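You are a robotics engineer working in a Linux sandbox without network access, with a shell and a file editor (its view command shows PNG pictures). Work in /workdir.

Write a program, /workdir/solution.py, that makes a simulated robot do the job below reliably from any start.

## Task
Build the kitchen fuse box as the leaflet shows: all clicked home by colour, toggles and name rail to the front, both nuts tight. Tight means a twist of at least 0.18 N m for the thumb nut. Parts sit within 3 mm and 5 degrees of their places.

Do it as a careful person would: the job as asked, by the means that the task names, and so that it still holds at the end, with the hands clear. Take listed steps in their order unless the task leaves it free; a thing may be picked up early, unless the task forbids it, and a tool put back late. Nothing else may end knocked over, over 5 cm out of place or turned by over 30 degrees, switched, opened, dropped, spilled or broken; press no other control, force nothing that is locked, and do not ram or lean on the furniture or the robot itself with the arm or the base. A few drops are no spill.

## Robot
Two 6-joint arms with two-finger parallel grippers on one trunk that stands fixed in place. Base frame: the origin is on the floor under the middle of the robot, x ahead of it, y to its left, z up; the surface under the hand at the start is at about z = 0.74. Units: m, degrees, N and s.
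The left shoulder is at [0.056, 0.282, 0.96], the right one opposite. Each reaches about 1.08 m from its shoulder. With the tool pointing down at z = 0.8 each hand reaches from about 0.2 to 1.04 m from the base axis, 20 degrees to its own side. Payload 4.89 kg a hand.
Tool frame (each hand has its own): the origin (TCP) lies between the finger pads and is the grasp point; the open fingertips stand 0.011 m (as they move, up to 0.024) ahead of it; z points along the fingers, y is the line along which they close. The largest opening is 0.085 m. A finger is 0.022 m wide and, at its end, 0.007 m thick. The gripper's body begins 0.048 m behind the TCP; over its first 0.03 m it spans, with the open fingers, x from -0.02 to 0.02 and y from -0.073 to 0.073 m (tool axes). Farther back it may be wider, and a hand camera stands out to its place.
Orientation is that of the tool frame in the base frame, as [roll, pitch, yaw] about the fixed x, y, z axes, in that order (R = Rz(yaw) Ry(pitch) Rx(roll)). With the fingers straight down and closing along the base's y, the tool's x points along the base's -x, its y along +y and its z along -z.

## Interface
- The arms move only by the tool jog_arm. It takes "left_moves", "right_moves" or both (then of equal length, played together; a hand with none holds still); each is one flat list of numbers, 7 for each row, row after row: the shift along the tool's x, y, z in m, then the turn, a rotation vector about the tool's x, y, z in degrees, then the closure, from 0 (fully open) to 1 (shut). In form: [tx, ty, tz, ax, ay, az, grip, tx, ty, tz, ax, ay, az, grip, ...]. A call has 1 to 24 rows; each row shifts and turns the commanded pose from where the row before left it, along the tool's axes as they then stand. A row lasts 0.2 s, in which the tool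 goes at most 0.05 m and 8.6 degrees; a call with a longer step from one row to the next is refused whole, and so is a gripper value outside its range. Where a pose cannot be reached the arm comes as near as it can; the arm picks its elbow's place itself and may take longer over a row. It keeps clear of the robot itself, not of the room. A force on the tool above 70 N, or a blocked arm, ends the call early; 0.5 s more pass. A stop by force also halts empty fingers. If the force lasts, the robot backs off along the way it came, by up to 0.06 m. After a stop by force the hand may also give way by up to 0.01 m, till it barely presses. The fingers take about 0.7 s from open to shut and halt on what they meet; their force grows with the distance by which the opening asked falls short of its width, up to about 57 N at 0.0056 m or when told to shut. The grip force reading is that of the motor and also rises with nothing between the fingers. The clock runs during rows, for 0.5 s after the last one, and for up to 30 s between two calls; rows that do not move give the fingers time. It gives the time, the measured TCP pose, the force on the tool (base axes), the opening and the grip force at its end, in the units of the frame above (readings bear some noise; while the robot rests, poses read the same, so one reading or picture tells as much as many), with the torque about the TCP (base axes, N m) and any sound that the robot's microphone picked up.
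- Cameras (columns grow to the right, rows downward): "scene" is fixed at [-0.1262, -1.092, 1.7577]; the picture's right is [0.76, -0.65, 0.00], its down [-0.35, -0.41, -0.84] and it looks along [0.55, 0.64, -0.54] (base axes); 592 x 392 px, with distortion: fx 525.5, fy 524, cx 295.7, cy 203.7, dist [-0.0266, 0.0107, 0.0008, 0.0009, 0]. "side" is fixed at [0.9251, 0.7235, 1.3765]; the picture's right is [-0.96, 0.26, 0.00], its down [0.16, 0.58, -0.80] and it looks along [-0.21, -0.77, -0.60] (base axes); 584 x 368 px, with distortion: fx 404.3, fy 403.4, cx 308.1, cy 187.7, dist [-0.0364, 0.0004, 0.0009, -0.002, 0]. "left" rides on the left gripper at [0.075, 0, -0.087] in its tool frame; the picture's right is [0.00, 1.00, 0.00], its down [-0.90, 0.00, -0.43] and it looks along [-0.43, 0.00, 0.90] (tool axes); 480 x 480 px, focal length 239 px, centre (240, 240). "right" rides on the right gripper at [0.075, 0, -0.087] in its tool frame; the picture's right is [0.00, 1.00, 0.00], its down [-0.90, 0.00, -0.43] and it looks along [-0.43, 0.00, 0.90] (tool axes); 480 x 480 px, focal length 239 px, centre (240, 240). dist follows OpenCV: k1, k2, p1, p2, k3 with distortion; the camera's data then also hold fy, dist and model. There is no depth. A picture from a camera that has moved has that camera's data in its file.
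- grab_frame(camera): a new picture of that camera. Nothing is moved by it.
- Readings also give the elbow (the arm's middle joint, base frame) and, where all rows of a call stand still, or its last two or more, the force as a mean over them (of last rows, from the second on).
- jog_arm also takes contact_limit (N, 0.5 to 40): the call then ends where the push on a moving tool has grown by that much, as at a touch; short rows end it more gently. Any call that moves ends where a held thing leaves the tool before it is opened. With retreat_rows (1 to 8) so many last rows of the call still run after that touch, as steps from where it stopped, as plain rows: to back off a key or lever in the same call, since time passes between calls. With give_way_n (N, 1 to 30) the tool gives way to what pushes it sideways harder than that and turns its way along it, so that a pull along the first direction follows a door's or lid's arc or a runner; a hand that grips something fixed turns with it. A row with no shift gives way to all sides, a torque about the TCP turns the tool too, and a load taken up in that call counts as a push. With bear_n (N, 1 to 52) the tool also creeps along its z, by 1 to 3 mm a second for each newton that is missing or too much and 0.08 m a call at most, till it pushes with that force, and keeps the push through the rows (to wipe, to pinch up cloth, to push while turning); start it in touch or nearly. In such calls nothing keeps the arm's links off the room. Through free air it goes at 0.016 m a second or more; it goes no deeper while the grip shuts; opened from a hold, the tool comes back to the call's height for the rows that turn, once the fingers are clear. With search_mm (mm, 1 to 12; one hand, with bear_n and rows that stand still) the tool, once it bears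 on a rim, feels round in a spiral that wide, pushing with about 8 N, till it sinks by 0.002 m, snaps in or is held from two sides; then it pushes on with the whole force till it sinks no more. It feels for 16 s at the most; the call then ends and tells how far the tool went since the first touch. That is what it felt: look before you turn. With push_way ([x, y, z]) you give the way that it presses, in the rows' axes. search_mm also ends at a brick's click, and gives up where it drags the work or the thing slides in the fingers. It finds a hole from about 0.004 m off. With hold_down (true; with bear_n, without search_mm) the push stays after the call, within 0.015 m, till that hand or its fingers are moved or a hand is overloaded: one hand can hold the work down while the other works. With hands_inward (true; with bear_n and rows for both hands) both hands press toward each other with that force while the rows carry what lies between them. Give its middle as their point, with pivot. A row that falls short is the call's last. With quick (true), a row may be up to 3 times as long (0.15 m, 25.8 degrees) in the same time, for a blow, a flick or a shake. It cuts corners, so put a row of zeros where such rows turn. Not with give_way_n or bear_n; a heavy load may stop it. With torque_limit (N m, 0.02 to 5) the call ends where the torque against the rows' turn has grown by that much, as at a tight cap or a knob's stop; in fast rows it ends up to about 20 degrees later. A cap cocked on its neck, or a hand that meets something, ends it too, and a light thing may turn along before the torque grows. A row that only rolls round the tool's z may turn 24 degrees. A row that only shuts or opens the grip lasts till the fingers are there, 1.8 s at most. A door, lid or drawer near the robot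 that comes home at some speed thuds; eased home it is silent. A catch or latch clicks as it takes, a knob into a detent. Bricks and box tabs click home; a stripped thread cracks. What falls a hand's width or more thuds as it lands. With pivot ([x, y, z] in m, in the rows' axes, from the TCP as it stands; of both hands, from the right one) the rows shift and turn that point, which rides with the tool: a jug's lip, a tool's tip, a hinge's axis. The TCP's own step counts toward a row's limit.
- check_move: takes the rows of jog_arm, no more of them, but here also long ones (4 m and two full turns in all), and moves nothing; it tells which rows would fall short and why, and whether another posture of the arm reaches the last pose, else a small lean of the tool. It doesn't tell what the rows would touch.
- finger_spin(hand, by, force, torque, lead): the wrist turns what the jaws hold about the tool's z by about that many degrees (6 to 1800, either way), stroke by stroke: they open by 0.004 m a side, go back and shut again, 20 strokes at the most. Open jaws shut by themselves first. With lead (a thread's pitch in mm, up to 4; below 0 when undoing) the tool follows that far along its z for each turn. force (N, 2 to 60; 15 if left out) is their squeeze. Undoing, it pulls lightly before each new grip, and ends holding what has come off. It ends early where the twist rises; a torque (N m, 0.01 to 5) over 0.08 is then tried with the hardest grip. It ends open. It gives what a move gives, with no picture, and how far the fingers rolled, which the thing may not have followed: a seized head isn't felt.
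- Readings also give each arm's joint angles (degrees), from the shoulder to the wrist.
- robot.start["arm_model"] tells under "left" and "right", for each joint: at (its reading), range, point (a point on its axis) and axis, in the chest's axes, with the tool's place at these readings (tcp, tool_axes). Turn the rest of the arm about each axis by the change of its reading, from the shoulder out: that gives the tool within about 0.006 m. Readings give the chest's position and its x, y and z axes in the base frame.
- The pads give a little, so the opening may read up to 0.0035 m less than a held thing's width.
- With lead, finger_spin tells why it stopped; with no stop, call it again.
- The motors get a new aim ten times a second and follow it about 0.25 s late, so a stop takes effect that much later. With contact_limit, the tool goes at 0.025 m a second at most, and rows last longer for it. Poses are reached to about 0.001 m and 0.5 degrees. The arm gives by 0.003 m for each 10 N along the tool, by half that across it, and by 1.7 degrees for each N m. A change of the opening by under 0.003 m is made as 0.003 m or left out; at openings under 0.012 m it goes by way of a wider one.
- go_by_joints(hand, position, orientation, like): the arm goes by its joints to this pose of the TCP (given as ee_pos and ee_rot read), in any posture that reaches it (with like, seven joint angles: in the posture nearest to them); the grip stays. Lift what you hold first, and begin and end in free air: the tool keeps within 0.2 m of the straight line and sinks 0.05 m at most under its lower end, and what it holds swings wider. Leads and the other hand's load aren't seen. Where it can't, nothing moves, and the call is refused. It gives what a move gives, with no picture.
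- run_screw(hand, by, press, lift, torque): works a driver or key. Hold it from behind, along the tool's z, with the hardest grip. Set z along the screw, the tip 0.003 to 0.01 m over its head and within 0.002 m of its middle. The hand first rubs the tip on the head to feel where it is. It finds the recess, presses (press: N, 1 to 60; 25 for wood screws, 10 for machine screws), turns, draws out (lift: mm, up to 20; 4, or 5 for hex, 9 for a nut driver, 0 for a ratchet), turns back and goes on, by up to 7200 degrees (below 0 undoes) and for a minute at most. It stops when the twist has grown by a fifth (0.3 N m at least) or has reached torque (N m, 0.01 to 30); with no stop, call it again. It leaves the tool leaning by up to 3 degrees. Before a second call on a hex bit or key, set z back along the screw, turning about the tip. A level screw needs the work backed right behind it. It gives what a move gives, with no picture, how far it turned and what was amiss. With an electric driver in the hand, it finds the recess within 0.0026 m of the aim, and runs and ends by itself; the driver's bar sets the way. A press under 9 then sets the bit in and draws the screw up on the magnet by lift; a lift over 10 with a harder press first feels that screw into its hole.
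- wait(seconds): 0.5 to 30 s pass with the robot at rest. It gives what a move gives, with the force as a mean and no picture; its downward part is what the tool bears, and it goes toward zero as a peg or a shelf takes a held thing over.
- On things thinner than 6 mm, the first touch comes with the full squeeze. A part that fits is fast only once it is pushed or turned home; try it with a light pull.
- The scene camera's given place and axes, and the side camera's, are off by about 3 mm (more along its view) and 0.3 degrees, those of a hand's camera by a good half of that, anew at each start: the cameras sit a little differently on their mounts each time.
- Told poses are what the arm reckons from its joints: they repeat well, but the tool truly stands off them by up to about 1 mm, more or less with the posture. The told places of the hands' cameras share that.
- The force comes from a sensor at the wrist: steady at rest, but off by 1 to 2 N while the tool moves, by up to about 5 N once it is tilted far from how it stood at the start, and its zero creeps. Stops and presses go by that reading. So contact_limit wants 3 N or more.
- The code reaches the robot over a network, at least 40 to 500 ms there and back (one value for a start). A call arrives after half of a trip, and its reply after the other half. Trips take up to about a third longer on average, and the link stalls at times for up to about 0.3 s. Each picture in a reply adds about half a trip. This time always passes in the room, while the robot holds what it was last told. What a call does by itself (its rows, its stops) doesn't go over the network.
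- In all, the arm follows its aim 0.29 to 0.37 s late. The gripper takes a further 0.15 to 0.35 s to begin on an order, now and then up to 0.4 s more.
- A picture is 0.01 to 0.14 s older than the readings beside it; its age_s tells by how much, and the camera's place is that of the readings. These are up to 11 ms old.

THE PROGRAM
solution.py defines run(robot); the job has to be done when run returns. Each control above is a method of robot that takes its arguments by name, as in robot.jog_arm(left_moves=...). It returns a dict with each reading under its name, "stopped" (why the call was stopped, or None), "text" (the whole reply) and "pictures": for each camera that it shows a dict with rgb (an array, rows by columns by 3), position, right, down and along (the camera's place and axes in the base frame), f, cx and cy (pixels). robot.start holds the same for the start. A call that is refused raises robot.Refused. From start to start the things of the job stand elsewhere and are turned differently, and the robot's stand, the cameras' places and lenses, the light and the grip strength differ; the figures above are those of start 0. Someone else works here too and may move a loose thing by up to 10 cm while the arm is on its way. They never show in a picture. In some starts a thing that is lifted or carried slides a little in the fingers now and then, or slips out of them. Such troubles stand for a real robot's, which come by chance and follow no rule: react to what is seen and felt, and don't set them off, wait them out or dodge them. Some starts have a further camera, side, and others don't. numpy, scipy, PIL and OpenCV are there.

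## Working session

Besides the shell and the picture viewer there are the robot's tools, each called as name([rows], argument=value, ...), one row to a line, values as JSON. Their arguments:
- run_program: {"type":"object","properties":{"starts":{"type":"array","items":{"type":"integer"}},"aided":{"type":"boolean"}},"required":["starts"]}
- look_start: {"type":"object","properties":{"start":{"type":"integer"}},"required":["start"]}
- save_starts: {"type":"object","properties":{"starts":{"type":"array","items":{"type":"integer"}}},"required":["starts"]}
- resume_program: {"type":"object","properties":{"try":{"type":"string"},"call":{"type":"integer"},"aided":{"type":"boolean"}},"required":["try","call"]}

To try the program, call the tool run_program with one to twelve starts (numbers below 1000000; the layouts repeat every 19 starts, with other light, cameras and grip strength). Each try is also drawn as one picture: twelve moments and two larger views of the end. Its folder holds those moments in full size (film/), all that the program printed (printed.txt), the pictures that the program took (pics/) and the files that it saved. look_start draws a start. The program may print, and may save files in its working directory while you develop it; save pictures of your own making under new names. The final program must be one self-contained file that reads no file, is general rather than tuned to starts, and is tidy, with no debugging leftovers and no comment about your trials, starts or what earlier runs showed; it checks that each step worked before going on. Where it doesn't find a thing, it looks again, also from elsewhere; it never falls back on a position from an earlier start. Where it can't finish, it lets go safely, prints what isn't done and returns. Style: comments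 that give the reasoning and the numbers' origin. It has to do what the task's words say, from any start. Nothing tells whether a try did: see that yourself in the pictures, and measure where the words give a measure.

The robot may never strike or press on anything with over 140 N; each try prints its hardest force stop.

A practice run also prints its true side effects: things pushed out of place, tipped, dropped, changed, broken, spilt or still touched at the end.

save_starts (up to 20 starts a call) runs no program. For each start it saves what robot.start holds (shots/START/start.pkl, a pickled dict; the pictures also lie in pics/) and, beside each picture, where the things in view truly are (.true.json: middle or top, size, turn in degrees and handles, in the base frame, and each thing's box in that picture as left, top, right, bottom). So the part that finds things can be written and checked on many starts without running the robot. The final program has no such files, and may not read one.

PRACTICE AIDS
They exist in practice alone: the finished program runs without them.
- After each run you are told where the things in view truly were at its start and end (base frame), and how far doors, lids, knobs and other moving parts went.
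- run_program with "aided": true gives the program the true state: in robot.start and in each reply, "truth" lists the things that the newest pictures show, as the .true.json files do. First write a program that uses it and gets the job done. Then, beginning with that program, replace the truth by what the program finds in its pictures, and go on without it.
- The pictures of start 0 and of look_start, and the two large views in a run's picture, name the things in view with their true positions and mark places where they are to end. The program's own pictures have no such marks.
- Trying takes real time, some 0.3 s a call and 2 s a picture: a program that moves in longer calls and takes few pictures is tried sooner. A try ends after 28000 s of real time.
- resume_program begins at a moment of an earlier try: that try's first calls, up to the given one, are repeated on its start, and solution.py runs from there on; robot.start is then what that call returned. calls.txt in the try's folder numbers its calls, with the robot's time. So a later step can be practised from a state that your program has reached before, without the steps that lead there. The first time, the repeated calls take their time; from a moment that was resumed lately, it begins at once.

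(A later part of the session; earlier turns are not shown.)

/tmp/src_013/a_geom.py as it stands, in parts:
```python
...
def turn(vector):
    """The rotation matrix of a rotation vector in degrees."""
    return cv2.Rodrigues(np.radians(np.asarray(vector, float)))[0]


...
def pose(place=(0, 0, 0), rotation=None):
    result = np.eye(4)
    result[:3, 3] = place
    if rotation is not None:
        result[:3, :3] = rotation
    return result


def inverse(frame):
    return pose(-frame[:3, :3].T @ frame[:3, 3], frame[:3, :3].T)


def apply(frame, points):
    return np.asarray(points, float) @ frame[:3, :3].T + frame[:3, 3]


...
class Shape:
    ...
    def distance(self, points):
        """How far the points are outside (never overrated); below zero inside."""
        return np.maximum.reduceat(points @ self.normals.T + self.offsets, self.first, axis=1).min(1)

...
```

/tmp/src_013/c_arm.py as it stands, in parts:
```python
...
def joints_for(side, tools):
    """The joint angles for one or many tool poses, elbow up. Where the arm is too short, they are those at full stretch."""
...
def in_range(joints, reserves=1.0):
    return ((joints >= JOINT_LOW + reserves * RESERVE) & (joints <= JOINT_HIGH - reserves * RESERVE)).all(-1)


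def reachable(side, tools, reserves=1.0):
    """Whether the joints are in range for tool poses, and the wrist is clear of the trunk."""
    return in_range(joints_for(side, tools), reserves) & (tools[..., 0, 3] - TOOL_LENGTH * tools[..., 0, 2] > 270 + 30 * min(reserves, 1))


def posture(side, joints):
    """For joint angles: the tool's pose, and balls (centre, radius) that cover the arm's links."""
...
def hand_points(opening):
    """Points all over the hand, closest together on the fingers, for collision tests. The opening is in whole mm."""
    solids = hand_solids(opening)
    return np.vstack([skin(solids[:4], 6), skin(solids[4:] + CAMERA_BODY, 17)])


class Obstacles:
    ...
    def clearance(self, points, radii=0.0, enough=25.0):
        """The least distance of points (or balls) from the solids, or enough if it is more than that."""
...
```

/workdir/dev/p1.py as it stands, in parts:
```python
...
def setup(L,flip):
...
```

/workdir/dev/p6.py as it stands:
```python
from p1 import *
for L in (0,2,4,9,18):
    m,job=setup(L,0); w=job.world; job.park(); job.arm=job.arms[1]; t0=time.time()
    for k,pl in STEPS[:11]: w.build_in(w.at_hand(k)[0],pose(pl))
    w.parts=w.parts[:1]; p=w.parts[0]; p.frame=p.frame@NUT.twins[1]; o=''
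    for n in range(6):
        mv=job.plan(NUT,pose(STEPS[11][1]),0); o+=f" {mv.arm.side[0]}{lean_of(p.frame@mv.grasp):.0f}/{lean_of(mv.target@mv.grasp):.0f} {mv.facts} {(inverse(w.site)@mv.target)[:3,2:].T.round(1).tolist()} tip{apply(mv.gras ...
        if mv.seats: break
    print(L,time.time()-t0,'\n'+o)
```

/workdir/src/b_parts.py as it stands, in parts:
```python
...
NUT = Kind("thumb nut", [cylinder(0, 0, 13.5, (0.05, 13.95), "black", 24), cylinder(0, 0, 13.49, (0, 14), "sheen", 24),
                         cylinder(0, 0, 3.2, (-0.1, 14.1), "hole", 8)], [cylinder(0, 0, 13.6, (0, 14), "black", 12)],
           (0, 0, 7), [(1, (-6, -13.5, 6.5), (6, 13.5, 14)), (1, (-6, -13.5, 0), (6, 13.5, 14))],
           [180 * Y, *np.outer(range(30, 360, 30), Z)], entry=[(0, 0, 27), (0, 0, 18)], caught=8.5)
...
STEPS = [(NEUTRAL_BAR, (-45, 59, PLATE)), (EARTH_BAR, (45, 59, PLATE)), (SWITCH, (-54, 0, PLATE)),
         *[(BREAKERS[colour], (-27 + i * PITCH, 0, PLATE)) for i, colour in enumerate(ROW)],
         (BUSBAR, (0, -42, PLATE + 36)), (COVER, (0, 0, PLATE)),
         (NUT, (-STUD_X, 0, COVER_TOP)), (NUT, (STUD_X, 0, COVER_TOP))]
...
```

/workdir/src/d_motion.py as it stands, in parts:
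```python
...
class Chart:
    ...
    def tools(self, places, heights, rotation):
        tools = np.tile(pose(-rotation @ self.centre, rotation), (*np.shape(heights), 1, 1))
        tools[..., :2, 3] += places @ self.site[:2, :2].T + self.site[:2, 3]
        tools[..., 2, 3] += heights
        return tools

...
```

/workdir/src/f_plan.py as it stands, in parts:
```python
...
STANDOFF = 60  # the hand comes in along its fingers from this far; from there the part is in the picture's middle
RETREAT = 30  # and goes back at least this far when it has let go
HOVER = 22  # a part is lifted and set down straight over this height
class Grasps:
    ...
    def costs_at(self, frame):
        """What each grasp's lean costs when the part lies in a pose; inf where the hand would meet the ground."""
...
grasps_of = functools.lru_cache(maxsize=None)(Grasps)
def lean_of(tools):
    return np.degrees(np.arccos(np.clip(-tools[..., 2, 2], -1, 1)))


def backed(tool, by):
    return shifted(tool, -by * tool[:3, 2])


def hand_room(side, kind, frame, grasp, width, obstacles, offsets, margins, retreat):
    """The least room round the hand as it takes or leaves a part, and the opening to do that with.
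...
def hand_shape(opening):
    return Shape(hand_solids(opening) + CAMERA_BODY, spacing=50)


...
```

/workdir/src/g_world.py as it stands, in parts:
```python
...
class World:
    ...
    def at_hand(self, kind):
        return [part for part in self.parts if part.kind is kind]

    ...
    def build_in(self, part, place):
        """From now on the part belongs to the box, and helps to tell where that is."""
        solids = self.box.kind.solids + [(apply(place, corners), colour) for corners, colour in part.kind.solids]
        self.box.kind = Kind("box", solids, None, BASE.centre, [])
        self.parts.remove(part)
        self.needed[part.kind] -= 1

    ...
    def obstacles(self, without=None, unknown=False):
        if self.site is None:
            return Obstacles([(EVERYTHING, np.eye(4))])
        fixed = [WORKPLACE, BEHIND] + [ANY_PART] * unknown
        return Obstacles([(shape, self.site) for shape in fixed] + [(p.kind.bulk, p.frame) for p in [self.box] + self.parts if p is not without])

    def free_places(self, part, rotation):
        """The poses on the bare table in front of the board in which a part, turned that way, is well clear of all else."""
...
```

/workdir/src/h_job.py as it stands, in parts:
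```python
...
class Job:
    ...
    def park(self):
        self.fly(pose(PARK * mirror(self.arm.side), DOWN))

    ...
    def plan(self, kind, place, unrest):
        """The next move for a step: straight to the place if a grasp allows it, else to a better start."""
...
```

```bash
cd /workdir/dev; export OMP_NUM_THREADS=1 OPENBLAS_NUM_THREADS=1; cat b.sh; cat p1.py; ./b.sh >/dev/null 2>&1; cd /workdir; dev/b.sh dev/wrap.py; cd dev; timeout 500 python p6.py
```

```text
#!/bin/bash
# b.sh extra-files... : all of src + extras -> solution.py
cd /workdir; cat src/*.py "$@" > solution.py
# planner over all layouts, kinematic only
from v2 import *
g=load('[a-h]_*.py'); globals().update(g)
import data; CAR=[]; data.LAST['log']=lambda *a: (CAR.append(a[1]) if a[0]=='   carry' else None, print(*a) if V else None)
from mock import Mock
KIND={'fuse box cover':COVER,'earth leakage switch':SWITCH,'hob breaker':BREAKERS['yellow'],'appliance breaker':BREAKERS['blue'],'socket breaker':BREAKERS['grey'],'light breaker':BREAKERS['red'],'neutral bar':NEUTRAL_BAR,'earth bar':EARTH_BAR,'comb busbar':BUSBAR,'thumb nut':NUT}
V=sys.argv[-1]=="v"
def setup(L,flip):
    m=Mock(L); job=Job(m); w=job.world; w.site=w.box.frame=pose((*BOX[L],MAT),turn(-90*Z)); w.box.score=1; seen=[]
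    for t in truth_of(L):
        if t['name'] not in KIND: continue
        k=KIND[t['name']]; c=np.array(t['centre'])*1000
        if any(np.linalg.norm(c-s)<5 for s in seen): continue
        seen.append(c)
        if t['tilt']<30: f=pose(rotation=turn(t['yaw']*Z))
        else:
            r=k.rests[1]; long=r[:3,1] if k is SWITCH else r[:3,0]
            f=pose(rotation=turn((t['yaw']+(90 if k is SWITCH else 0)+180*flip-np.degrees(np.arctan2(long[1],long[0])))*Z)@r[:3,:3])
        f=shifted(f,c-apply(f,k.shape.middle)); low=apply(f,k.shape.corners)[:,2].min()
        if k is not BUSBAR: f=shifted(f,((MAT if low>745 else MAT+TABLE)-low)*Z)
        w.parts.append(Part(k,f,1))
    return m,job
if __name__=='__main__':
 for L in map(int,sys.argv[1].split(',')):
  for flip in(0,1):
    m,job=setup(L,flip); w=job.world; out=[]; t0=time.time()
    job.park(); job.arm=job.arms[1]
    try:
      for kind,place in STEPS:
        o=''
        for n in range(6):
            mv=job.plan(kind,pose(place),0); job.use(mv.arm); arm=job.arm; part=mv.part
            o+=f"{arm.side[0].upper()}{lean_of(part.frame@mv.grasp):.0f}/{lean_of(mv.target@mv.grasp):.0f}({mv.cost:.0f})"+(mv.facts.split(')')[0]+')' if not mv.facts.startswith('(0, 0)') else '')+('' if part.kind is kind else '!'+part.kind.name)
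            job.travel(backed(part.frame@mv.approach,STANDOFF),mv.opening); arm.line(part.frame@mv.approach); arm.set_opening(mv.width); arm.load,arm.hold,arm.width=part,inverse(mv.grasp),mv.width
            arm.line(shifted(arm.tool,HOVER*Z)); job.travel(shifted(mv.target,w.site[:3,:3]@kind.entry[0] if mv.seats else HOVER*Z)@mv.grasp); arm.line(mv.target@mv.grasp); job.let_go(mv.release); o+=str(CAR[-1]).replace(' ','').replace('(','[').replace(')',']'); part.frame=mv.target
            if mv.seats: w.build_in(part,pose(place)); break
        else: o+='FAIL'
        out.append(o)
    except Exception as e:
        out.append('EXC '+repr(e))
        if V: raise
    print(L,flip,'t=%.0f cpu=%.0f'%(m.t,time.time()-t0),' '.join(out),flush=True)
0 5.353709936141968 
 l50/40 (0, 0) cost 201 tests 11/414 room 1.8 3.6 zone 1 [[0.0, 1.0, 0.0], [-0.0, -232.0, 2.4]] tip[-2.5  0.   3.9]
 l0/0 (0, 0) cost 88 tests 14/102616 room 6.0 6.0 zone 1 [[0.0, 1.0, 0.0], [-0.0, -232.0, 2.4]] tip[-6.  0.  7.]
 l0/0 (0, 0) cost 88 tests 14/102616 room 6.0 6.0 zone 1 [[0.0, 1.0, 0.0], [-0.0, -232.0, 2.4]] tip[-6.  0.  7.]
 l0/0 (0, 0) cost 88 tests 14/102616 room 6.0 6.0 zone 1 [[0.0, 1.0, 0.0], [-0.0, -232.0, 2.4]] tip[-6.  0.  7.]
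 l0/0 (0, 0) cost 88 tests 14/102616 room 6.0 6.0 zone 1 [[0.0, 1.0, 0.0], [-0.0, -232.0, 2.4]] tip[-6.  0.  7.]
 l0/0 (0, 0) cost 88 tests 14/102616 room 6.0 6.0 zone 1 [[0.0, 1.0, 0.0], [-0.0, -232.0, 2.4]] tip[-6.  0.  7.]

2 3.0216405391693115 
 r30/60 (0, 0) cost 180 tests 18/461 room 3.0 4.4 zone 1 [[-1.0, 0.0, 0.0], [7.0, -225.0, 2.4]] tip[0.8 0.  5.6]
 r40/50 (0, 0) cost 91 tests 2/1385 room 3.6 1.7 zone 1 [[0.0, 0.0, 1.0], [0.0, -225.0, -10.7]] tip[-2.5  0.  10.1]
 r0/0 (0, 0) cost 32 tests 7/484 room 6.0 6.0 zone 0 [[0.0, 0.0, 1.0], [-100.0, 0.0, 86.5]] tip[-0.   0.   6.5]

4 5.037040710449219 
 l50/40 (0, 0) cost 201 tests 9/395 room 1.8 3.6 zone 1 [[0.0, 1.0, 0.0], [0.0, -232.0, 2.4]] tip[-2.5  0.   3.9]
 l0/0 (0, 0) cost 88 tests 12/98200 room 6.0 6.0 zone 1 [[0.0, 1.0, 0.0], [0.0, -232.0, 2.4]] tip[-6.  0.  7.]
 l0/0 (0, 0) cost 88 tests 12/98200 room 6.0 6.0 zone 1 [[0.0, 1.0, 0.0], [0.0, -232.0, 2.4]] tip[-6.  0.  7.]
 l0/0 (0, 0) cost 88 tests 12/98200 room 6.0 6.0 zone 1 [[0.0, 1.0, 0.0], [0.0, -232.0, 2.4]] tip[-6.  0.  7.]
 l0/0 (0, 0) cost 88 tests 12/98200 room 6.0 6.0 zone 1 [[0.0, 1.0, 0.0], [0.0, -232.0, 2.4]] tip[-6.  0.  7.]
 l0/0 (0, 0) cost 88 tests 12/98200 room 6.0 6.0 zone 1 [[0.0, 1.0, 0.0], [0.0, -232.0, 2.4]] tip[-6.  0.  7.]

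9 4.4136717319488525 
 l50/40 (0, 0) cost 201 tests 8/353 room 1.8 3.6 zone 1 [[0.0, 1.0, 0.0], [0.0, -232.0, 2.4]] tip[-2.5  0.   3.9]
 l0/0 (0, 0) cost 88 tests 4/85162 room 6.0 6.0 zone 1 [[0.0, 1.0, 0.0], [0.0, -232.0, 2.4]] tip[-6.  0.  7.]
 l0/0 (0, 0) cost 88 tests 4/85162 room 6.0 6.0 zone 1 [[0.0, 1.0, 0.0], [0.0, -232.0, 2.4]] tip[-6.  0.  7.]
 l0/0 (0, 0) cost 88 tests 4/85162 room 6.0 6.0 zone 1 [[0.0, 1.0, 0.0], [0.0, -232.0, 2.4]] tip[-6.  0.  7.]
 l0/0 (0, 0) cost 88 tests 4/85162 room 6.0 6.0 zone 1 [[0.0, 1.0, 0.0], [0.0, -232.0, 2.4]] tip[-6.  0.  7.]
 l0/0 (0, 0) cost 88 tests 4/85162 room 6.0 6.0 zone 1 [[0.0, 1.0, 0.0], [0.0, -232.0, 2.4]] tip[-6.  0.  7.]

18 4.489053726196289 
 l50/40 (0, 0) cost 201 tests 8/371 room 1.8 3.6 zone 1 [[0.0, 1.0, 0.0], [0.0, -232.0, 2.4]] tip[-2.5  0.   3.9]
 l0/0 (0, 0) cost 88 tests 8/88638 room 6.0 6.0 zone 1 [[0.0, 1.0, 0.0], [0.0, -232.0, 2.4]] tip[-6.  0.  7.]
 l0/0 (0, 0) cost 88 tests 8/88638 room 6.0 6.0 zone 1 [[0.0, 1.0, 0.0], [0.0, -232.0, 2.4]] tip[-6.  0.  7.]
 l0/0 (0, 0) cost 88 tests 8/88638 room 6.0 6.0 zone 1 [[0.0, 1.0, 0.0], [0.0, -232.0, 2.4]] tip[-6.  0.  7.]
 l0/0 (0, 0) cost 88 tests 8/88638 room 6.0 6.0 zone 1 [[0.0, 1.0, 0.0], [0.0, -232.0, 2.4]] tip[-6.  0.  7.]
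 l0/0 (0, 0) cost 88 tests 8/88638 room 6.0 6.0 zone 1 [[0.0, 1.0, 0.0], [0.0, -232.0, 2.4]] tip[-6.  0.  7.]
```

```bash
cd /workdir; cat src/e_vision.py
```

```text
# ---------------------------------------------------------------------------------------------------- seeing
# Things are found in two stages: templates of their view from above are run over the picture, then each good
# match is fitted by its edges and judged by how well its edges and colours agree with the picture.

SEEN, SURE = 0.45, 0.62  # scores from which a part counts as found, and as needing no better explanation


def tint(rgb):
    """Log brightness and two log colour ratios, which do not change with the amount of light."""
    log = np.log(np.maximum(rgb, 0) + 8)
    return np.stack([log.mean(-1), log[..., 0] - log[..., 1], log[..., 2] - log[..., 1]], -1)


def likeness(seen, expected):
    """From 0 to 1, how like an expected tint a seen one is. Shade and glare change hue least and brightness most."""
    size = np.linalg.norm(expected[..., 1:], axis=-1)
    way, change = unit(expected[..., 1:] + 1e-6), seen - expected
    along = (change[..., 1] * way[..., 0] + change[..., 2] * way[..., 1]) / (0.11 + 0.3 * size)
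    across = (change[..., 1] * way[..., 1] - change[..., 2] * way[..., 0]) / (0.11 + 0.1 * size)
    return np.exp(-0.5 * (along ** 2 + across ** 2 + (change[..., 0] / 0.42) ** 2))


def trace(scene, origin, ways):
    """For rays into a scene of (shape, pose): the distance, colour and normal at the first hit, and whose it is."""
    depth, owner = np.full(len(ways), 1e5), np.full(len(ways), -1)
    colour, normal = np.tile(np.array(COLOURS["table"], float), (len(ways), 1)), np.zeros((len(ways), 3))
    for i, (shape, frame) in enumerate(scene):
        start, local = apply(inverse(frame), origin), ways @ frame[:3, :3]
        middle = shape.middle - start
        near = np.flatnonzero(middle @ middle - (local @ middle) ** 2 < shape.radius ** 2)
        if len(near):
            reach, face = shape.cast(start, local[near])
            first = reach < depth[near]
            near, face = near[first], face[first]
            depth[near], owner[near] = reach[first], i
            colour[near], normal[near] = shape.colours[shape.solid_of[face]], shape.normals[face] @ frame[:3, :3].T
    return depth, colour, normal, owner


def shaded(colour, normal):
    """The light comes from above: upright faces show about three quarters as bright."""
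    return colour * (0.75 + 0.25 * np.maximum(normal[:, 2:], 0))


class Picture:
    """A hand camera's picture, evened out for light, with the camera's pose and the part that the hand leaves free."""

    def __init__(self, shot, mount, opening):
        axes = Rotation.from_matrix(np.stack([shot["right"], shot["down"], shot["along"]], 1)).as_matrix()
        self.tool = pose(np.multiply(shot["position"], 1000), axes) @ inverse(CAMERA)
        self.camera = self.tool @ mount
        self.eye = self.camera[:3, 3]
        self.focal, self.centre = shot["f"], np.array([shot["cx"], shot["cy"]]) - 0.5
        self.free = np.ones(shot["rgb"].shape[:2], np.uint8)
        for corners, _ in hand_solids(opening)[:9]:
            cv2.fillConvexPoly(self.free, cv2.convexHull(self.project(apply(self.tool, corners)).astype(np.int32)), 0)
        self.free = cv2.erode(self.free, np.ones((5, 5), np.uint8), borderValue=0)
        # Table, plate, cover and paper are all light grey, and some of them fill a part of every picture.
        rgb = shot["rgb"].astype(np.float32)
        samples = cv2.blur(rgb, (3, 3))[::4, ::4][self.free[::4, ::4] > 0]
        tints = tint(samples)
        pale = np.linalg.norm(tints[:, 1:], axis=1) < 0.3
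        pale &= tints[:, 0] > np.percentile(tints[:, 0], 95) - 0.5
        self.rgb = rgb * (np.float32((176, 180, 178)) / np.median(samples[pale] if pale.any() else samples, axis=0))
        self.smooth = cv2.GaussianBlur(self.rgb, (0, 0), 0.8)

    def project(self, points):
        local = apply(inverse(self.camera), points)
        return self.focal * local[:, :2] / np.maximum(local[:, 2:], 5) + self.centre

    def rays(self, pixels):
        return unit(np.c_[(pixels - self.centre) / self.focal, np.ones(len(pixels))]) @ self.camera[:3, :3].T

    def shows(self, pixels):
        column, row = np.clip(np.round(pixels), 0, np.subtract(self.free.shape[::-1], 1)).astype(int).T
        return self.free[row, column] > 0

    @staticmethod
    def sample(image, pixels):
        pixels = pixels.astype(np.float32)
        return cv2.remap(image, pixels[..., 0], pixels[..., 1], cv2.INTER_CUBIC, borderMode=cv2.BORDER_REPLICATE)

    def crossings(self, points, ways):
        """For points on edges: their pixels, the edges' normals in the picture, and pixels per mm across the edge."""
        pixels = self.project(points)
        along = unit(self.project(points + 0.5 * ways) - pixels)
        normals = np.c_[-along[:, 1], along[:, 0]]
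        gain = np.stack([dot(self.project(points + 0.1 * axis) - pixels, normals) for axis in np.eye(3)], 1) / 0.1
        return pixels, normals, gain

    def steps(self, pixels, normals, contrast, reach):
        """Looks across each edge for steps in colour: where they are, to a fraction of a pixel, and how clear (1 is plain).

        Where a strong contrast is expected, only steps that go the expected way count.
        """
        offsets = np.arange(-reach - 1.5, reach + 1.6, 0.5)
        along = normals[:, ::-1] * (1, -1)
        line = pixels[:, None] + offsets[:, None] * normals[:, None]
        colours = sum(self.sample(self.rgb, line + side * along[:, None]) for side in (-1.5, -0.5, 0.5, 1.5)) / 4
        change = colours[:, 4:] - colours[:, :-4] + colours[:, 3:-1] - colours[:, 1:-3]
        strong = np.linalg.norm(contrast, axis=1, keepdims=True) > 0.45
        slope = np.where(strong, dot(change, unit(contrast)[:, None]), np.linalg.norm(change, axis=2))
        before, peak, after = slope[:, :-2], slope[:, 1:-1], slope[:, 2:]
        place = offsets[3:-3] + 0.25 * np.clip((before - after) / np.minimum(before - 2 * peak + after, -1e-6), -1, 1)
        level = colours[:, 3:-3].mean(2) + 25
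        return place, np.where((peak >= before) & (peak > after), np.maximum(peak / level - 0.07, 0) / 0.3, 0)


def most_met(clearness, effects, reach):
    """Of several trial moves, given by how far each shifts every edge, how well each lands the edges on steps."""
    met = cv2.dilate(clearness.astype(np.float32), np.ones((1, 5)))
    index = np.clip(np.round(2 * (effects + reach)), 0, met.shape[1] - 1).astype(int)
    return met[np.arange(len(met))[:, None], index].mean(0)


def find_mount(shot):
    """The camera's place on the hand, from the light strips on the sides of the open fingers; the nominal one if unclear.

    Each strip lies between a dark pad and a dark finger, so its long edges show on any background. Its rear end
    and the pad's tip show in most lights. A mark is a point, the way of its edge and the way to the lighter side.
    """
    inner, outer, rear = 43.75, 48.85, -26.5
    marks = [((11, side * y, z), Z, side * np.sign(47 - y) * Y) for side in (-1, 1) for y in (inner, outer) for z in range(-24, -6, 2)]
    marks += [((11, side * y, rear), Y, Z) for side in (-1, 1) for y in np.linspace(inner + 1.5, outer - 1.5, 9)]
    marks += [((x, side * OPEN / 2, 11), X, Z) for side in (-1, 1) for x in np.linspace(-6, 6, 9)]
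    points, ways, inward = np.array(marks, float).transpose(1, 0, 2)
    picture, mount = Picture(shot, CAMERA, OPEN), CAMERA
    for reach in (16, 2):
        picture.camera = picture.tool @ mount
        pixels, normals, gain = picture.crossings(apply(picture.tool, points), ways @ picture.tool[:3, :3].T)
        gain = gain @ picture.tool[:3, :3]
        place, clearness = picture.steps(pixels, normals, np.sign(dot(gain, inward))[:, None] * np.ones(3), reach)
        trials = np.array(list(itertools.product(np.linspace(-0.3, 0.3, 21) * reach, repeat=3)))
        shift = trials[most_met(np.tanh(clearness / 2), -gain @ trials.T, reach).argmax()] * (reach > 2)
        for tolerance in (2, 1, 0.5):
            trust = np.tanh(clearness) / (1 + ((place + (gain @ shift)[:, None]) / tolerance) ** 2) ** 2
            misses, weights = place[np.arange(len(place)), trust.argmax(1)], np.sqrt(trust.max(1))
            shift = np.linalg.lstsq(-gain * weights[:, None], misses * weights, rcond=None)[0]
        mount = shifted(mount, shift)
    return mount if weights[:36].mean() > 0.6 and weights[36:].mean() > 0.4 else CAMERA


def outline(picture, shape, frame, scene):
    """The edge points of a shape that should show in the picture, with the contrast expected across each.

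    Those are left out that lie close to another edge, be it the shape's own or one that would be there without it.
    """
    points, ways = apply(frame, shape.edge_points), shape.edge_ways @ frame[:3, :3].T
    distance = np.linalg.norm(points - picture.eye, axis=1)
    chosen = np.flatnonzero(picture.shows(picture.project(points)) & (np.abs(dot(ways, points - picture.eye)) < 0.93 * distance))
    chosen = chosen[::len(chosen) // 700 + 1]
    pixels, normals, _ = picture.crossings(points[chosen], ways[chosen])
    sides = picture.rays(np.vstack([pixels + offset * normals for offset in (-0.25, 0.25, -1.5, 1.5)]))
    depth, colour, normal, _ = trace([(shape, frame)] + scene, picture.eye, sides)
    depth, colour = depth.reshape(4, -1), np.log(shaded(colour, normal) + 8).reshape(4, -1, 3)
    normal = normal.reshape(4, -1, 3)
    contrast = colour[1] - colour[0]
    real = (np.abs(contrast).max(1) > 0.02) | (dot(normal[0], normal[1]) < 0.85) | (np.abs(depth[0] - depth[1]) > 4)
    alone = (np.abs(colour[2:] - colour[:2]).max((0, 2)) < np.maximum(0.1, 0.4 * np.abs(contrast).max(1)))
    keep = np.flatnonzero((np.abs(depth[:2].min(0) - distance[chosen]) < 0.012 * distance[chosen]) & real & alone)
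    if len(keep):
        sides = picture.rays(np.vstack([pixels[keep] + offset * normals[keep] for offset in (-3, 3)]))
        behind = np.log(trace(scene, picture.eye, sides)[1] + 8).reshape(2, -1, 3)
        keep = keep[dot(behind[1] - behind[0], contrast[keep]) <= 0.5 * dot(contrast[keep], contrast[keep]) + 0.02]
    return chosen[keep], contrast[keep]


def evidence(picture, shape, frame, chosen, contrast, span, axes):
    """For chosen edge points: the steps near each, how each point shifts as the shape moves, and what it is worth.

    The last result is where each point's step lies if the whole shape has shifted in the picture so as to meet most.
    """
    points, middle = apply(frame, shape.edge_points[chosen]), apply(frame, shape.middle)
    pixels, normals, gain = picture.crossings(points, shape.edge_ways[chosen] @ frame[:3, :3].T)
    place, clearness = picture.steps(pixels, normals, contrast, span)
    clearness = np.tanh(clearness) * np.clip(np.linalg.norm(contrast, axis=1, keepdims=True) / 0.6, 0.3, 1)
    effect = np.c_[gain @ axes, np.radians(np.cross(points - middle, gain) @ axes)]
    # A point is good to about 0.5 pixels, and all points of one edge share an error of about 0.3.
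    _, edge, lengths = np.unique(shape.ends[chosen] @ (1, 10000), return_inverse=True, return_counts=True)
    worth = 1 / (0.5 ** 2 + lengths[edge] * 0.3 ** 2)
    shifts = np.array(list(itertools.product(np.arange(-span, span + 0.1), repeat=2)))
    votes = most_met(clearness * worth[:, None], normals @ shifts.T, span) * (1 - 0.08 * (shifts ** 2).sum(1) / span ** 2)
    return place, clearness, effect, worth, normals @ shifts[votes.argmax()]


def fit(pictures, shape, frame, scene, spread, reach=5, axes=np.eye(3)):
    """Moves a shape till its edges lie on those in the pictures.

    spread: how far the given pose may be off, along and about the axes. reach: the same in pixels.
    """
    moved = np.zeros(6)
    for stage, span in enumerate((reach, 3, 2)):
        if stage < 2:
            outlines = [(picture, *outline(picture, shape, frame, scene)) for picture in pictures]
        found = [evidence(picture, shape, frame, chosen, contrast, span, axes) for picture, chosen, contrast in outlines if len(chosen) >= 12]
        if not found:
            break
        place, clearness, effect, worth, shift = map(np.concatenate, zip(*found))
        expected, each = shift * (stage == 0), np.arange(len(place))  # the shift keeps parallel edges from being mixed up
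        for tolerance in ((2.5, 2, 1.5, 1), (1.5, 1, 0.7), (0.7, 0.5))[stage]:
            trust = clearness / (1 + ((place - expected[:, None]) / tolerance) ** 2) ** 2
            best = trust.argmax(1)
            weights = trust[each, best] * worth
            change = np.linalg.solve(effect.T * weights @ effect + np.diag(np.power(spread, -2.0)),
                                     effect.T @ (weights * place[each, best]) - moved / np.square(spread))
            expected = effect @ change
        moved += change
        frame = shifted(turned(frame, axes @ change[3:], apply(frame, shape.middle)), axes @ change[:3])
    return frame


def agreement(picture, kind, frame, scene):
    """How well a picture bears out a pose, from 0 to 1, and which share of the part it shows."""
    shape = kind.shape
    corners = picture.project(apply(frame, shape.corners))
    low, high = np.maximum(corners.min(0), -200), np.minimum(corners.max(0), 700)
    chosen, contrast = outline(picture, shape, frame, scene)
    if len(chosen) < 12:
        return 0.0, 0.0
    grid = np.stack(np.meshgrid(*np.linspace(low, high, 34).T), -1).reshape(-1, 2)
    depth, colour, normal, owner = trace([(kind.plain, frame)], picture.eye, picture.rays(grid))
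    own = np.flatnonzero(owner == 0)
    seen = own[picture.shows(grid[own]) & (trace(scene, picture.eye, picture.rays(grid[own]))[0] > depth[own] - 1)]
    if len(seen) < 12:
        return 0.0, 0.0
    # Each material has its say, so that a toggle or a brass strip on the wrong side tells.
    alike = likeness(tint(picture.sample(picture.smooth, grid[seen][None])[0]), tint(shaded(colour[seen], normal[seen])))
    _, material, counts = np.unique(colour[seen] @ (1, 1e3, 1e6), return_inverse=True, return_counts=True)
    colours = np.exp(np.average(np.log(0.01 + np.bincount(material, alike) / counts), weights=np.sqrt(counts)))
    pixels, normals, _ = picture.crossings(apply(frame, shape.edge_points[chosen]), shape.edge_ways[chosen] @ frame[:3, :3].T)
    place, clearness = picture.steps(pixels, normals, contrast, 2)
    edges = np.average((np.minimum(1, 2 * clearness) * np.exp(-0.5 * (place / 0.8) ** 2)).max(1),
                       weights=np.clip(np.linalg.norm(contrast, axis=1) / 0.6, 0.15, 1))
    return edges * np.sqrt(colours), len(seen) / len(own)


Sighting = collections.namedtuple("Sighting", "score share frame")


def judged(pictures, kind, frame, scene):
    """A pose with its agreement in some pictures; each counts by the share of the part that it shows."""
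    scores, shares = np.array([agreement(picture, kind, frame, scene) for picture in pictures]).T
    return Sighting(scores @ shares / max(shares.sum(), 1e-9), shares.mean(), frame)


def fitted(pictures, kind, frame, scene, *limits):
    return judged(pictures, kind, fit(pictures, kind.shape, frame, scene, *limits), scene)


def nudged(picture, kind, frame, scene):
    """A pose shifted to suit one picture, by the millimetre or two by which views from different postures disagree."""
    return fitted([picture], kind, frame, scene, (1.5, 1.5, 0.7, 0.1, 0.1, 0.3), 5)


CELL, LEVEL, WAYS = 2.5, 5.0, 12  # the template search's steps: mm across, mm up, and edge directions per half turn


def spread_out(points, count):
    """The indices of that many points, each as far as can be from those before it."""
    chosen, distance = [], np.full(len(points), np.inf)
    for _ in range(count):
        chosen.append(distance.argmax())
        distance = np.minimum(distance, np.linalg.norm(points - points[chosen[-1]], axis=1))
    return np.array(chosen)


@functools.lru_cache(maxsize=None)
def template(kind, stance):
    """What shows of a part from straight above: 40 edge points with their headings, and 40 coloured points."""
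    frame, eye = kind.stances[stance], 1e4 * Z
    scene = [(kind.plain, frame)]
    points, ways = apply(frame, kind.plain.edge_points), kind.plain.edge_ways @ frame[:3, :3].T
    sides = [trace(scene, eye, unit(points + s * np.cross(Z, ways) - eye)) for s in (-1.2, 1.2)]
    heights = [np.where(owner == 0, eye[2] - depth, -5) for depth, _, _, owner in sides]
    differ = (np.abs(sides[0][1] - sides[1][1]).max(1) > 35) | (np.minimum(*heights) < 0)
    edges = np.flatnonzero(differ & (np.abs(np.maximum(*heights) - points[:, 2]) < 3) & (np.abs(ways[:, 2]) < 0.8))
    edges = edges[spread_out(points[edges], 40)]
    grid = np.random.default_rng(0).uniform(points.min(0), points.max(0), (1200, 3)) * (1, 1, 0)
    depth, colour, _, owner = trace(scene, eye, unit(grid - eye))
    grid, colour = (eye + unit(grid - eye) * depth[:, None])[owner == 0], colour[owner == 0]
    materials, material, counts = np.unique(colour, axis=0, return_inverse=True, return_counts=True)
    # Strong colours and small patches get more than their share, as they tell most.
    shares = np.sqrt(counts) * (0.5 + np.linalg.norm(tint(materials)[:, 1:], axis=1))
    faces = [(point, tuple(materials[i])) for i, count in enumerate(np.floor(40 * shares / shares.sum()).astype(int)) if count
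             for point in grid[material == i][spread_out(grid[material == i][:3 * count], count)]]
    return points[edges], np.degrees(np.arctan2(ways[edges, 1], ways[edges, 0])), faces


def explained(picture, scene):
    """Which of a picture's pixels have the colour that the known scene gives them, and which lie at one of its edges."""
    size = picture.free.shape[::-1]
    pixels = np.stack(np.meshgrid(*(np.arange(1, n, 3) for n in size)), -1)
    _, colour, normal, owner = trace(scene, picture.eye, picture.rays(pixels.reshape(-1, 2)))
    expected = tint(shaded(colour, normal)).reshape(*pixels.shape[:2], 3).astype(np.float32)
    same = (likeness(tint(picture.smooth[1::3, 1::3]), expected) > 0.4) & (owner >= 0).reshape(pixels.shape[:2])
    edge = cv2.morphologyEx(expected, cv2.MORPH_GRADIENT, np.ones((3, 3))).max(2) > 0.1
    return [cv2.resize(mask.astype(np.float32), size) for mask in (same, edge)]


class Overhead:
    """A picture as seen from straight above, level by level, between two corners in x and y.

    What the known scene explains does not speak for a new part, or matches on the box would crowd out all others.
    """

    def __init__(self, picture, low, high, scene):
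        self.picture, self.low = picture, np.array(low[:2])
        self.size = tuple(int(n) for n in np.subtract(high[:2], low[:2]) // CELL + 1)
        blur = max(0.5, 0.4 * CELL * picture.focal / abs(picture.eye[2] - MAT))
        self.sources = tint(cv2.GaussianBlur(picture.rgb, (0, 0), blur)), np.dstack([picture.free, *explained(picture, scene)])
        self.layers, self.maps = {}, {}

    def layer(self, level):
        """At one height: the tints, what is hidden or explained, and the edges' strength and doubled direction."""
        if level not in self.layers:
            picture = self.picture
            corner = np.array([*self.low, MAT + level * LEVEL])
            to_camera = picture.camera[:3, :3].T @ np.stack([CELL * X, CELL * Y, corner - picture.eye], 1)
            lens = np.array([[picture.focal, 0, picture.centre[0]], [0, picture.focal, picture.centre[1]], [0, 0, 1]])
            tints, masks = (cv2.warpPerspective(source, lens @ to_camera, self.size, flags=cv2.INTER_LINEAR | cv2.WARP_INVERSE_MAP) for source in self.sources)
            ahead = np.add.outer(to_camera[2, 1] * np.arange(self.size[1]), to_camera[2, 0] * np.arange(self.size[0])) + to_camera[2, 2] > 0
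            hidden = cv2.erode(masks[..., 0] * ahead, np.ones((3, 3))) < 0.99
            dx, dy = (cv2.Sobel(tints, cv2.CV_32F, *order, scale=0.25) for order in ((1, 0), (0, 1)))
            power = dot(dx, dx) + dot(dy, dy) + 1e-6
            strength = np.minimum(np.tanh(power / 0.02), 1 - 0.65 * masks[..., 2])
            self.layers[level] = tints, hidden, 1 - 0.65 * masks[..., 1], strength, (dot(dy, dy) - dot(dx, dx)) / power, -2 * dot(dx, dy) / power
        return self.layers[level]

    def map(self, level, what):
        """From 0 to 3, how well each cell suits an edge (what: its direction's number) or a face (what: its colour)."""
        if (level, what) not in self.maps:
            tints, hidden, novelty, strength, cosine, sine = self.layer(level)
            if isinstance(what, tuple):
                suits = np.minimum(likeness(tints, tint(np.float32(what))), novelty)
            else:
                along = np.maximum(np.float32(np.cos(2 * np.pi * what / WAYS)) * cosine + np.float32(np.sin(2 * np.pi * what / WAYS)) * sine, 0)
                suits = cv2.dilate(strength * along ** 2, cv2.getStructuringElement(cv2.MORPH_CROSS, (3, 3)))
            suits = (3.49 * suits + 0.3).astype(np.uint8)
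            suits[hidden] = 1
            self.maps[level, what] = np.pad(suits, 70)
        return self.maps[level, what]

    def matches(self, kind, stance, count, floor=0):
        """The poses at which a part in one stance, that high over the mat, matches best, each with its score from 0 to 1."""
        points, headings, faces = template(kind, stance)
        points = np.vstack([points] + [point for point, _ in faces])
        levels = np.round((points[:, 2] + floor) / LEVEL).astype(int).tolist()
        step = min(12, np.degrees(2.4 * CELL / np.linalg.norm(points[:, :2], axis=1).max()))
        yaws = [0] if kind.round and not stance else np.arange(0, 360, step)
        width, height = self.size
        best, best_yaw = np.zeros((height, width), np.uint8), np.zeros((height, width), np.uint8)
        for i, yaw in enumerate(yaws):
            cells = (np.round(points @ turn(yaw * Z).T / CELL).astype(int) + 70).tolist()
            whats = (np.round((headings + yaw) * WAYS / 180).astype(int) % WAYS).tolist() + [colour for _, colour in faces]
            total = np.zeros_like(best)
            for (x, y, _), level, what in zip(cells, levels, whats):
                total += self.map(level, what)[y:y + height, x:x + width]
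            best_yaw[total > best] = i
            np.maximum(best, total, out=best)
        found = []
        for _ in range(count):
            y, x = np.unravel_index(best.argmax(), best.shape)
            place = (*(self.low + CELL * np.array([x, y])), MAT + floor)
            found.append((best[y, x] / 3 / len(points), pose(place, turn(yaws[best_yaw[y, x]] * Z)) @ kind.stances[stance]))
            cv2.circle(best, (int(x), int(y)), int(0.35 * kind.shape.radius / CELL) + 3, 0, -1)
        return found


def ground_under(points, scene):
    """The height of the highest thing under (or over) each point. Things that lean do not count: they overhang."""
    above = points.mean(0) + 1e4 * Z
    ways = unit(points - above)
    return above[2] + ways[:, 2] * trace([item for item in scene if np.abs(item[1][2, :3]).max() > 0.999], above, ways)[0]


def rested(picture, kind, frame, scene):
    """A pose moved along the line of sight, which keeps its look, till it stands on what is under it.

    The part's rim is left out, as it may seem to overlap a neighbour.
    """
    for _ in range(3):
        middle, points = apply(frame, kind.centre), apply(frame, kind.bulk.edge_points)
        if kind is BUSBAR and frame[2, 2] > 0.97:  # in its rest, it hangs by its flange
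            points = apply(frame, list(itertools.product(range(-60, 61, 20), (-9, 0), [8])))
        points[:, :2] += (middle - points)[:, :2] * np.minimum(1, 3.5 / (np.linalg.norm((middle - points)[:, :2], axis=1, keepdims=True) + 1e-9))
        rise = np.clip(np.percentile(ground_under(points, scene) - points[:, 2], 98), -40, 90)
        frame = shifted(frame, (middle - picture.eye) * rise / (middle - picture.eye)[2])
    return frame


def steady(kind, frame, scene):
    """Whether a part could stay in a flat pose: it tips unless there is ground round its centre."""
    ring = apply(frame, kind.centre) + 6 * np.array([X, Y, -X, -Y])
    return kind is BUSBAR or ground_under(ring, scene).min() > apply(frame, kind.bulk.corners)[:, 2].min() - 3


def lookalikes(kind, frame):
    """A pose, and those turned by half a turn that have the same outline but differ in a toggle, rail or strip."""
    middle, frames = apply(frame, kind.shape.middle), [frame]
    for axis in (frame[:3, 2], Z):
        other = turned(frame, 180 * axis, middle)
        if all(apart(known @ twin, other)[1] > 40 for known in frames for twin in kind.twins):
            frames.append(other)
    return frames


def best_of(sightings):
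    return max(sightings, key=lambda sighting: sighting.score)


def levelled(kind, frame):
    """The nearest pose in which the part could lie on a level top."""
    ups = [twin[:3, :3].T @ rest[2, :3] for rest in kind.rests for twin in kind.twins]
    up = frame[:3, :3] @ max(ups, key=lambda up: up @ frame[2, :3])
    return turned(frame, np.degrees(np.arccos(min(1, up[2]))) * unit(np.cross(up, Z)), apply(frame, kind.centre))


def lies_flat(kind, frame):
    return apart(frame, levelled(kind, frame))[1] < 1


def fit_lying(pictures, kind, frame, scene, reach=5):
    """Fits a part that lies flat and about as posed, either way round.

    One picture tells little about distance and tilt, so these are taken from what the part lies on.
    """
    def either_way(start):
        return [fitted(pictures, kind, other, scene, spread, reach) for other in lookalikes(kind, start) if other is start or lies_flat(kind, other)]

    spread = (8, 8, 0.3, 0.2, 0.2, 0.01 if kind.round and abs(frame[2, 2]) > 0.9 else 8)
    start = rested(pictures[0], kind, levelled(kind, frame), scene)
    result = best_of(either_way(start))
    if result.score < SURE:  # it may have locked on to the wrong one of two parallel edges
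        again = rested(pictures[0], kind, fit(pictures, kind.shape, start, scene, spread, 2 * reach), scene)
        result = best_of([result] + either_way(again))
    return result


def may_lean(kind, frame, scene):
    """Whether a step or a neighbour is known within 5 mm of a part, for it to lean on."""
    points = apply(frame, kind.bulk.edge_points)
    points = points + 5 * unit((points - apply(frame, kind.centre)) * (1, 1, 0))
    above = points.mean(0) + 1e4 * Z
    return np.ptp(trace(scene, above, unit(points - above))[0]) > 3


def fit_leaning(pictures, kind, frame, scene):
    """Fits a part in any pose, which takes pictures from several sides. It is taken to lie flat if that suits them too."""
    def rescored(sighting):
        scores, shares, _ = zip(*(nudged(picture, kind, sighting.frame, scene) for picture in pictures))
        return sighting._replace(score=np.dot(scores, shares) / max(sum(shares), 1e-9))

    for reach in (9, 5):
        frame = fit(pictures, kind.shape, frame, scene, (8, 8, 8, 8, 8, 8), reach)
    leaning = best_of(fitted(pictures, kind, other, scene, (3, 3, 3, 4, 4, 4), 3) for other in lookalikes(kind, frame))
    if leaning.score < 0.28:
        return leaning
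    flat, leaning = rescored(fit_lying(pictures, kind, leaning.frame, scene, 3)), rescored(leaning)
    return flat if flat.score > (0.96 if may_lean(kind, leaning.frame, scene) else 0.75) * leaning.score else leaning


def fit_held(picture, kind, frame, scene):
    """Fits a part between the pads, where it can only slide down and swing. It is taken to have stayed put unless
    the picture clearly says otherwise, as one picture tells little about a move along the line of sight.
    """
    axes, stiff = picture.tool[:3, :3], np.array((1, 1, 1, 1, 0.1, 0.01) if kind.round else 1)
    result = fitted([picture], kind, frame, scene, stiff * (0.5, 0.3, 0.5, 0.6, 1.5, 0.4), 4, axes)
    pads = apply(picture.tool, 15 * Z)
    starts = [shifted(turned(frame, swing * axes[:, 1], pads), -drop * Z) for swing in (0, -8, 8, -18, 18) for drop in (0, 5, 11)]
    others = [fitted([picture], kind, start, scene, stiff * (1.2, 0.3, 3, 0.8, 3, 0.4), 8, axes) for start in starts]
    other = best_of(other._replace(score=other.score / (1 + apart(frame, other.frame)[1] / 30)) for other in others)
    log('   held %.2f other %.2f moved' % (result[0], other[0]), axes.T @ (result[2] - frame)[:3, 3], axes.T @ (other[2] - frame)[:3, 3], axes.T @ turn_of(other[2] @ inverse(frame)))  #D
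    return other if other.score > 1.15 * result.score + 0.03 else result
```

```bash
cd /workdir/dev; export OMP_NUM_THREADS=1 OPENBLAS_NUM_THREADS=1; cat > p7.py <<'E'
from p1 import *
L=0
m,job=setup(L,0); w=job.world; job.park(); job.arm=job.arms[1]
for k,pl in STEPS[:11]: w.build_in(w.at_hand(k)[0],pose(pl))
w.parts=w.parts[:1]; p=w.parts[0]; p.frame=p.frame@NUT.twins[1]
mv=job.plan(NUT,pose(STEPS[11][1]),0); p.frame=mv.target; job.arm=mv.arm
G=grasps_of(NUT)
print(len(NUT.rests), [r[2,:3].round(2) for r in NUT.rests])
ups=[f for yaw in range(0,360,30) for f in w.free_places(p,turn(yaw*Z))]
c=G.costs+G.costs_at(p.frame)+G.costs_at(ups[0])
print(np.isfinite(c).sum(), len(ups))
ob=w.obstacles(p)
for i in np.argsort(c)[:24]:
    for arm in job.arms:
        t=p.frame@G.tools[i]; r=reachable(arm.side,t)
        if not r: continue
        tk=hand_room(arm.side,NUT,p.frame,G.tools[i],27,ob,(HOVER/2*Z,HOVER*Z),(16,9),STANDOFF)
        ok=[hand_room(arm.side,NUT,u,G.tools[i],27,ob,[HOVER*Z],(10,5),RETREAT)[0] for u in ups if reachable(arm.side,u@G.tools[i])]
        print(i,arm.side,round(c[i]),round(lean_of(t)),joints_for(arm.side,t).round(),tk,len(ok),max(ok or [0]), reachable(arm.side,backed(t,60),.8))
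E
timeout 500 python p7.py
```

```text
2 [array([0., 0., 1.]), array([ 1., -0.,  0.])]
19 60
2576 left 70 40 [  23.   53.   67.   83.   75. -162.] (0, None) 48 1.6997427237116653 True
2576 right 70 40 [  23.   53.   67.   83.   75. -162.] (0, None) 48 1.6997427237116653 True
2577 left 70 40 [23. 53. 67. 83. 75. 18.] (0, None) 46 1.6997427237116653 True
2577 right 70 40 [23. 53. 67. 83. 75. 18.] (0, None) 46 1.6997427237116653 True
2508 left 70 50 [  22.   60.   57.   69.   73. -165.] (0, None) 51 2.6688598140200384 True
2508 right 70 50 [  22.   60.   57.   69.   73. -165.] (0, None) 51 2.6688598140200384 True
2509 left 70 50 [22. 60. 57. 69. 73. 15.] (0, None) 49 2.6688598140202657 True
2509 right 70 50 [22. 60. 57. 69. 73. 15.] (0, None) 49 2.6688598140202657 True
651 left 75 50 [22. 60. 57. 69. 73. 15.] (0, None) 49 1.4405310865657839 True
651 right 75 50 [22. 60. 57. 69. 73. 15.] (0, None) 49 1.4405310865654428 True
650 left 75 50 [  22.   60.   57.   69.   73. -165.] (0, None) 51 1.4405310865652154 True
650 right 75 50 [  22.   60.   57.   69.   73. -165.] (0, None) 51 1.4405310865648744 True
2437 left 77 60 [22. 67. 46. 55. 71. 11.] (0, None) 53 1.5545046206909774 True
2437 right 77 60 [22. 67. 46. 55. 71. 11.] (0, None) 53 1.5545046206909774 True
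742 left 77 30 [  24.   48.   77.   97.   78. -159.] (0, None) 35 1.7237777291084058 True
742 right 77 30 [  24.   48.   77.   97.   78. -159.] (0, None) 35 1.723777729108292 True
2664 left 77 30 [  24.   48.   76.   96.   78. -159.] (0, None) 35 3.500379344246312 True
2664 right 77 30 [  24.   48.   76.   96.   78. -159.] (0, None) 35 3.5003793442464257 True
691 left 78 40 [23. 54. 67. 83. 75. 18.] (0, None) 46 3.606921012420571 True
691 right 78 40 [23. 54. 67. 83. 75. 18.] (0, None) 46 3.6069210124203437 True
690 left 78 40 [  23.   54.   67.   83.   75. -162.] (0, None) 48 3.606921012420571 True
690 right 78 40 [  23.   54.   67.   83.   75. -162.] (0, None) 48 3.6069210124203437 True
623 left 79 60 [21. 68. 45. 55. 72. 11.] (0, None) 53 2.3670046206908637 True
623 right 79 60 [21. 68. 45. 55. 72. 11.] (0, None) 53 2.36700462069075 True
732 left 82 30 [  24.   48.   77.   97.   78. -159.] (0, None) 35 2.4737777291085195 True
732 right 82 30 [  24.   48.   77.   97.   78. -159.] (0, None) 35 2.4737777291085195 True
2654 left 84 30 [  24.   48.   76.   96.   78. -159.] (0, None) 35 4.250379344246312 True
2654 right 84 30 [  24.   48.   76.   96.   78. -159.] (0, None) 35 4.250379344246312 True
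2431 left 86 60 [21. 67. 45. 55. 72. 11.] (0, None) 53 2.853542726367209 True
2431 right 86 60 [21. 67. 45. 55. 72. 11.] (0, None) 53 2.853542726367209 True
2644 left 86 30 [  24.   47.   77.   96.   78. -159.] (0, None) 34 1.536277729107951 True
2644 right 86 30 [  24.   47.   77.   96.   78. -159.] (0, None) 34 1.536277729107951 True
617 left 87 60 [21. 68. 45. 54. 72. 11.] (0, None) 53 3.6660427263674364 True
617 right 87 60 [21. 68. 45. 54. 72. 11.] (0, None) 53 3.6660427263674364 True
619 left 88 60 [22. 67. 46. 55. 71. 11.] (0, None) 52 1.6660427263670954 True
619 right 88 60 [22. 67. 46. 55. 71. 11.] (0, None) 52 1.6660427263670954 True
726 left 89 30 [  24.   48.   76.   96.   78. -159.] (0, None) 34 3.2237777291081784 True
726 right 89 30 [  24.   48.   76.   96.   78. -159.] (0, None) 34 3.2237777291081784 True
```

```bash
cd /workdir/dev; export OMP_NUM_THREADS=1 OPENBLAS_NUM_THREADS=1; cat >> p7.py <<'E'
print('----')
for i in (2576,2577,2664,691):
    t=p.frame@G.tools[i]
    for by in (0,30,60):
        s=backed(t,by); j=joints_for('left',s); tool,balls=posture('left',j)
        print(i,by,in_range(j,.8),ob.clearance(apply(tool,hand_points(27))),ob.clearance(balls[:,:3],balls[:,3]+5), apply(inverse(w.site),t[:3,3]).round(), (w.site[:3,:3].T@t[:3,2]).round(2))
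    for o in (43,36):
        print(o,NUT.bulk.distance(apply(G.tools[i],hand_points(o))).min(), hand_shape(o).distance(apply(inverse(G.tools[i]),NUT.bulk.edge_points)).min(), ob.clearance(apply(t,hand_points(o))))
E
timeout 500 python p7.py | sed -n '/----/,$p'
```

```text
----
2576 0 True 0.19151992717911526 2.714746297414422 [   0. -206.   18.] [-0.  -0.6 -0.8]
2576 30 True -1.9564968085724104 25.0 [   0. -206.   18.] [-0.  -0.6 -0.8]
2576 60 True -1.6341685300900508 25.0 [   0. -206.   18.] [-0.  -0.6 -0.8]
43 8.36340876246867 8.36340876246867 0.19151992710385457
36 4.863408762468669 4.863408762468669 0.19151992710385457
2577 0 True 3.5687299616333803 2.714746297414422 [   0. -206.   18.] [-0.  -0.6 -0.8]
2577 30 True 3.8296609479194785 25.0 [   0. -206.   18.] [-0.  -0.6 -0.8]
2577 60 True 5.450003693678468 25.0 [   0. -206.   18.] [-0.  -0.6 -0.8]
43 8.36340876246867 8.36340876246867 3.829660947994853
36 4.863408762468669 4.863408762468669 3.829660947994853
2664 0 True 1.3469532584738317 20.153341214393095 [   0. -207.   18.] [-0.  -0.5 -0.9]
2664 30 True -1.112826464095292 25.0 [   0. -207.   18.] [-0.  -0.5 -0.9]
2664 60 True 4.2765926983529425 25.0 [   0. -207.   18.] [-0.  -0.5 -0.9]
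43 8.36340876246867 8.36340876246867 1.3469532585563684
36 4.863408762468669 4.863408762468669 1.3469532585563684
691 0 True 1.922482659208299 1.1144336987725865 [   0. -205.   17.] [-0.  -0.6 -0.8]
691 30 True 1.922482659208299 24.095766992372205 [   0. -205.   17.] [-0.  -0.6 -0.8]
691 60 True 3.8496910950366328 25.0 [   0. -205.   17.] [-0.  -0.6 -0.8]
43 8.36340876246867 8.36340876246867 1.9224826592835598
36 4.863408762468669 4.863408762468669 1.9224826592835598
```

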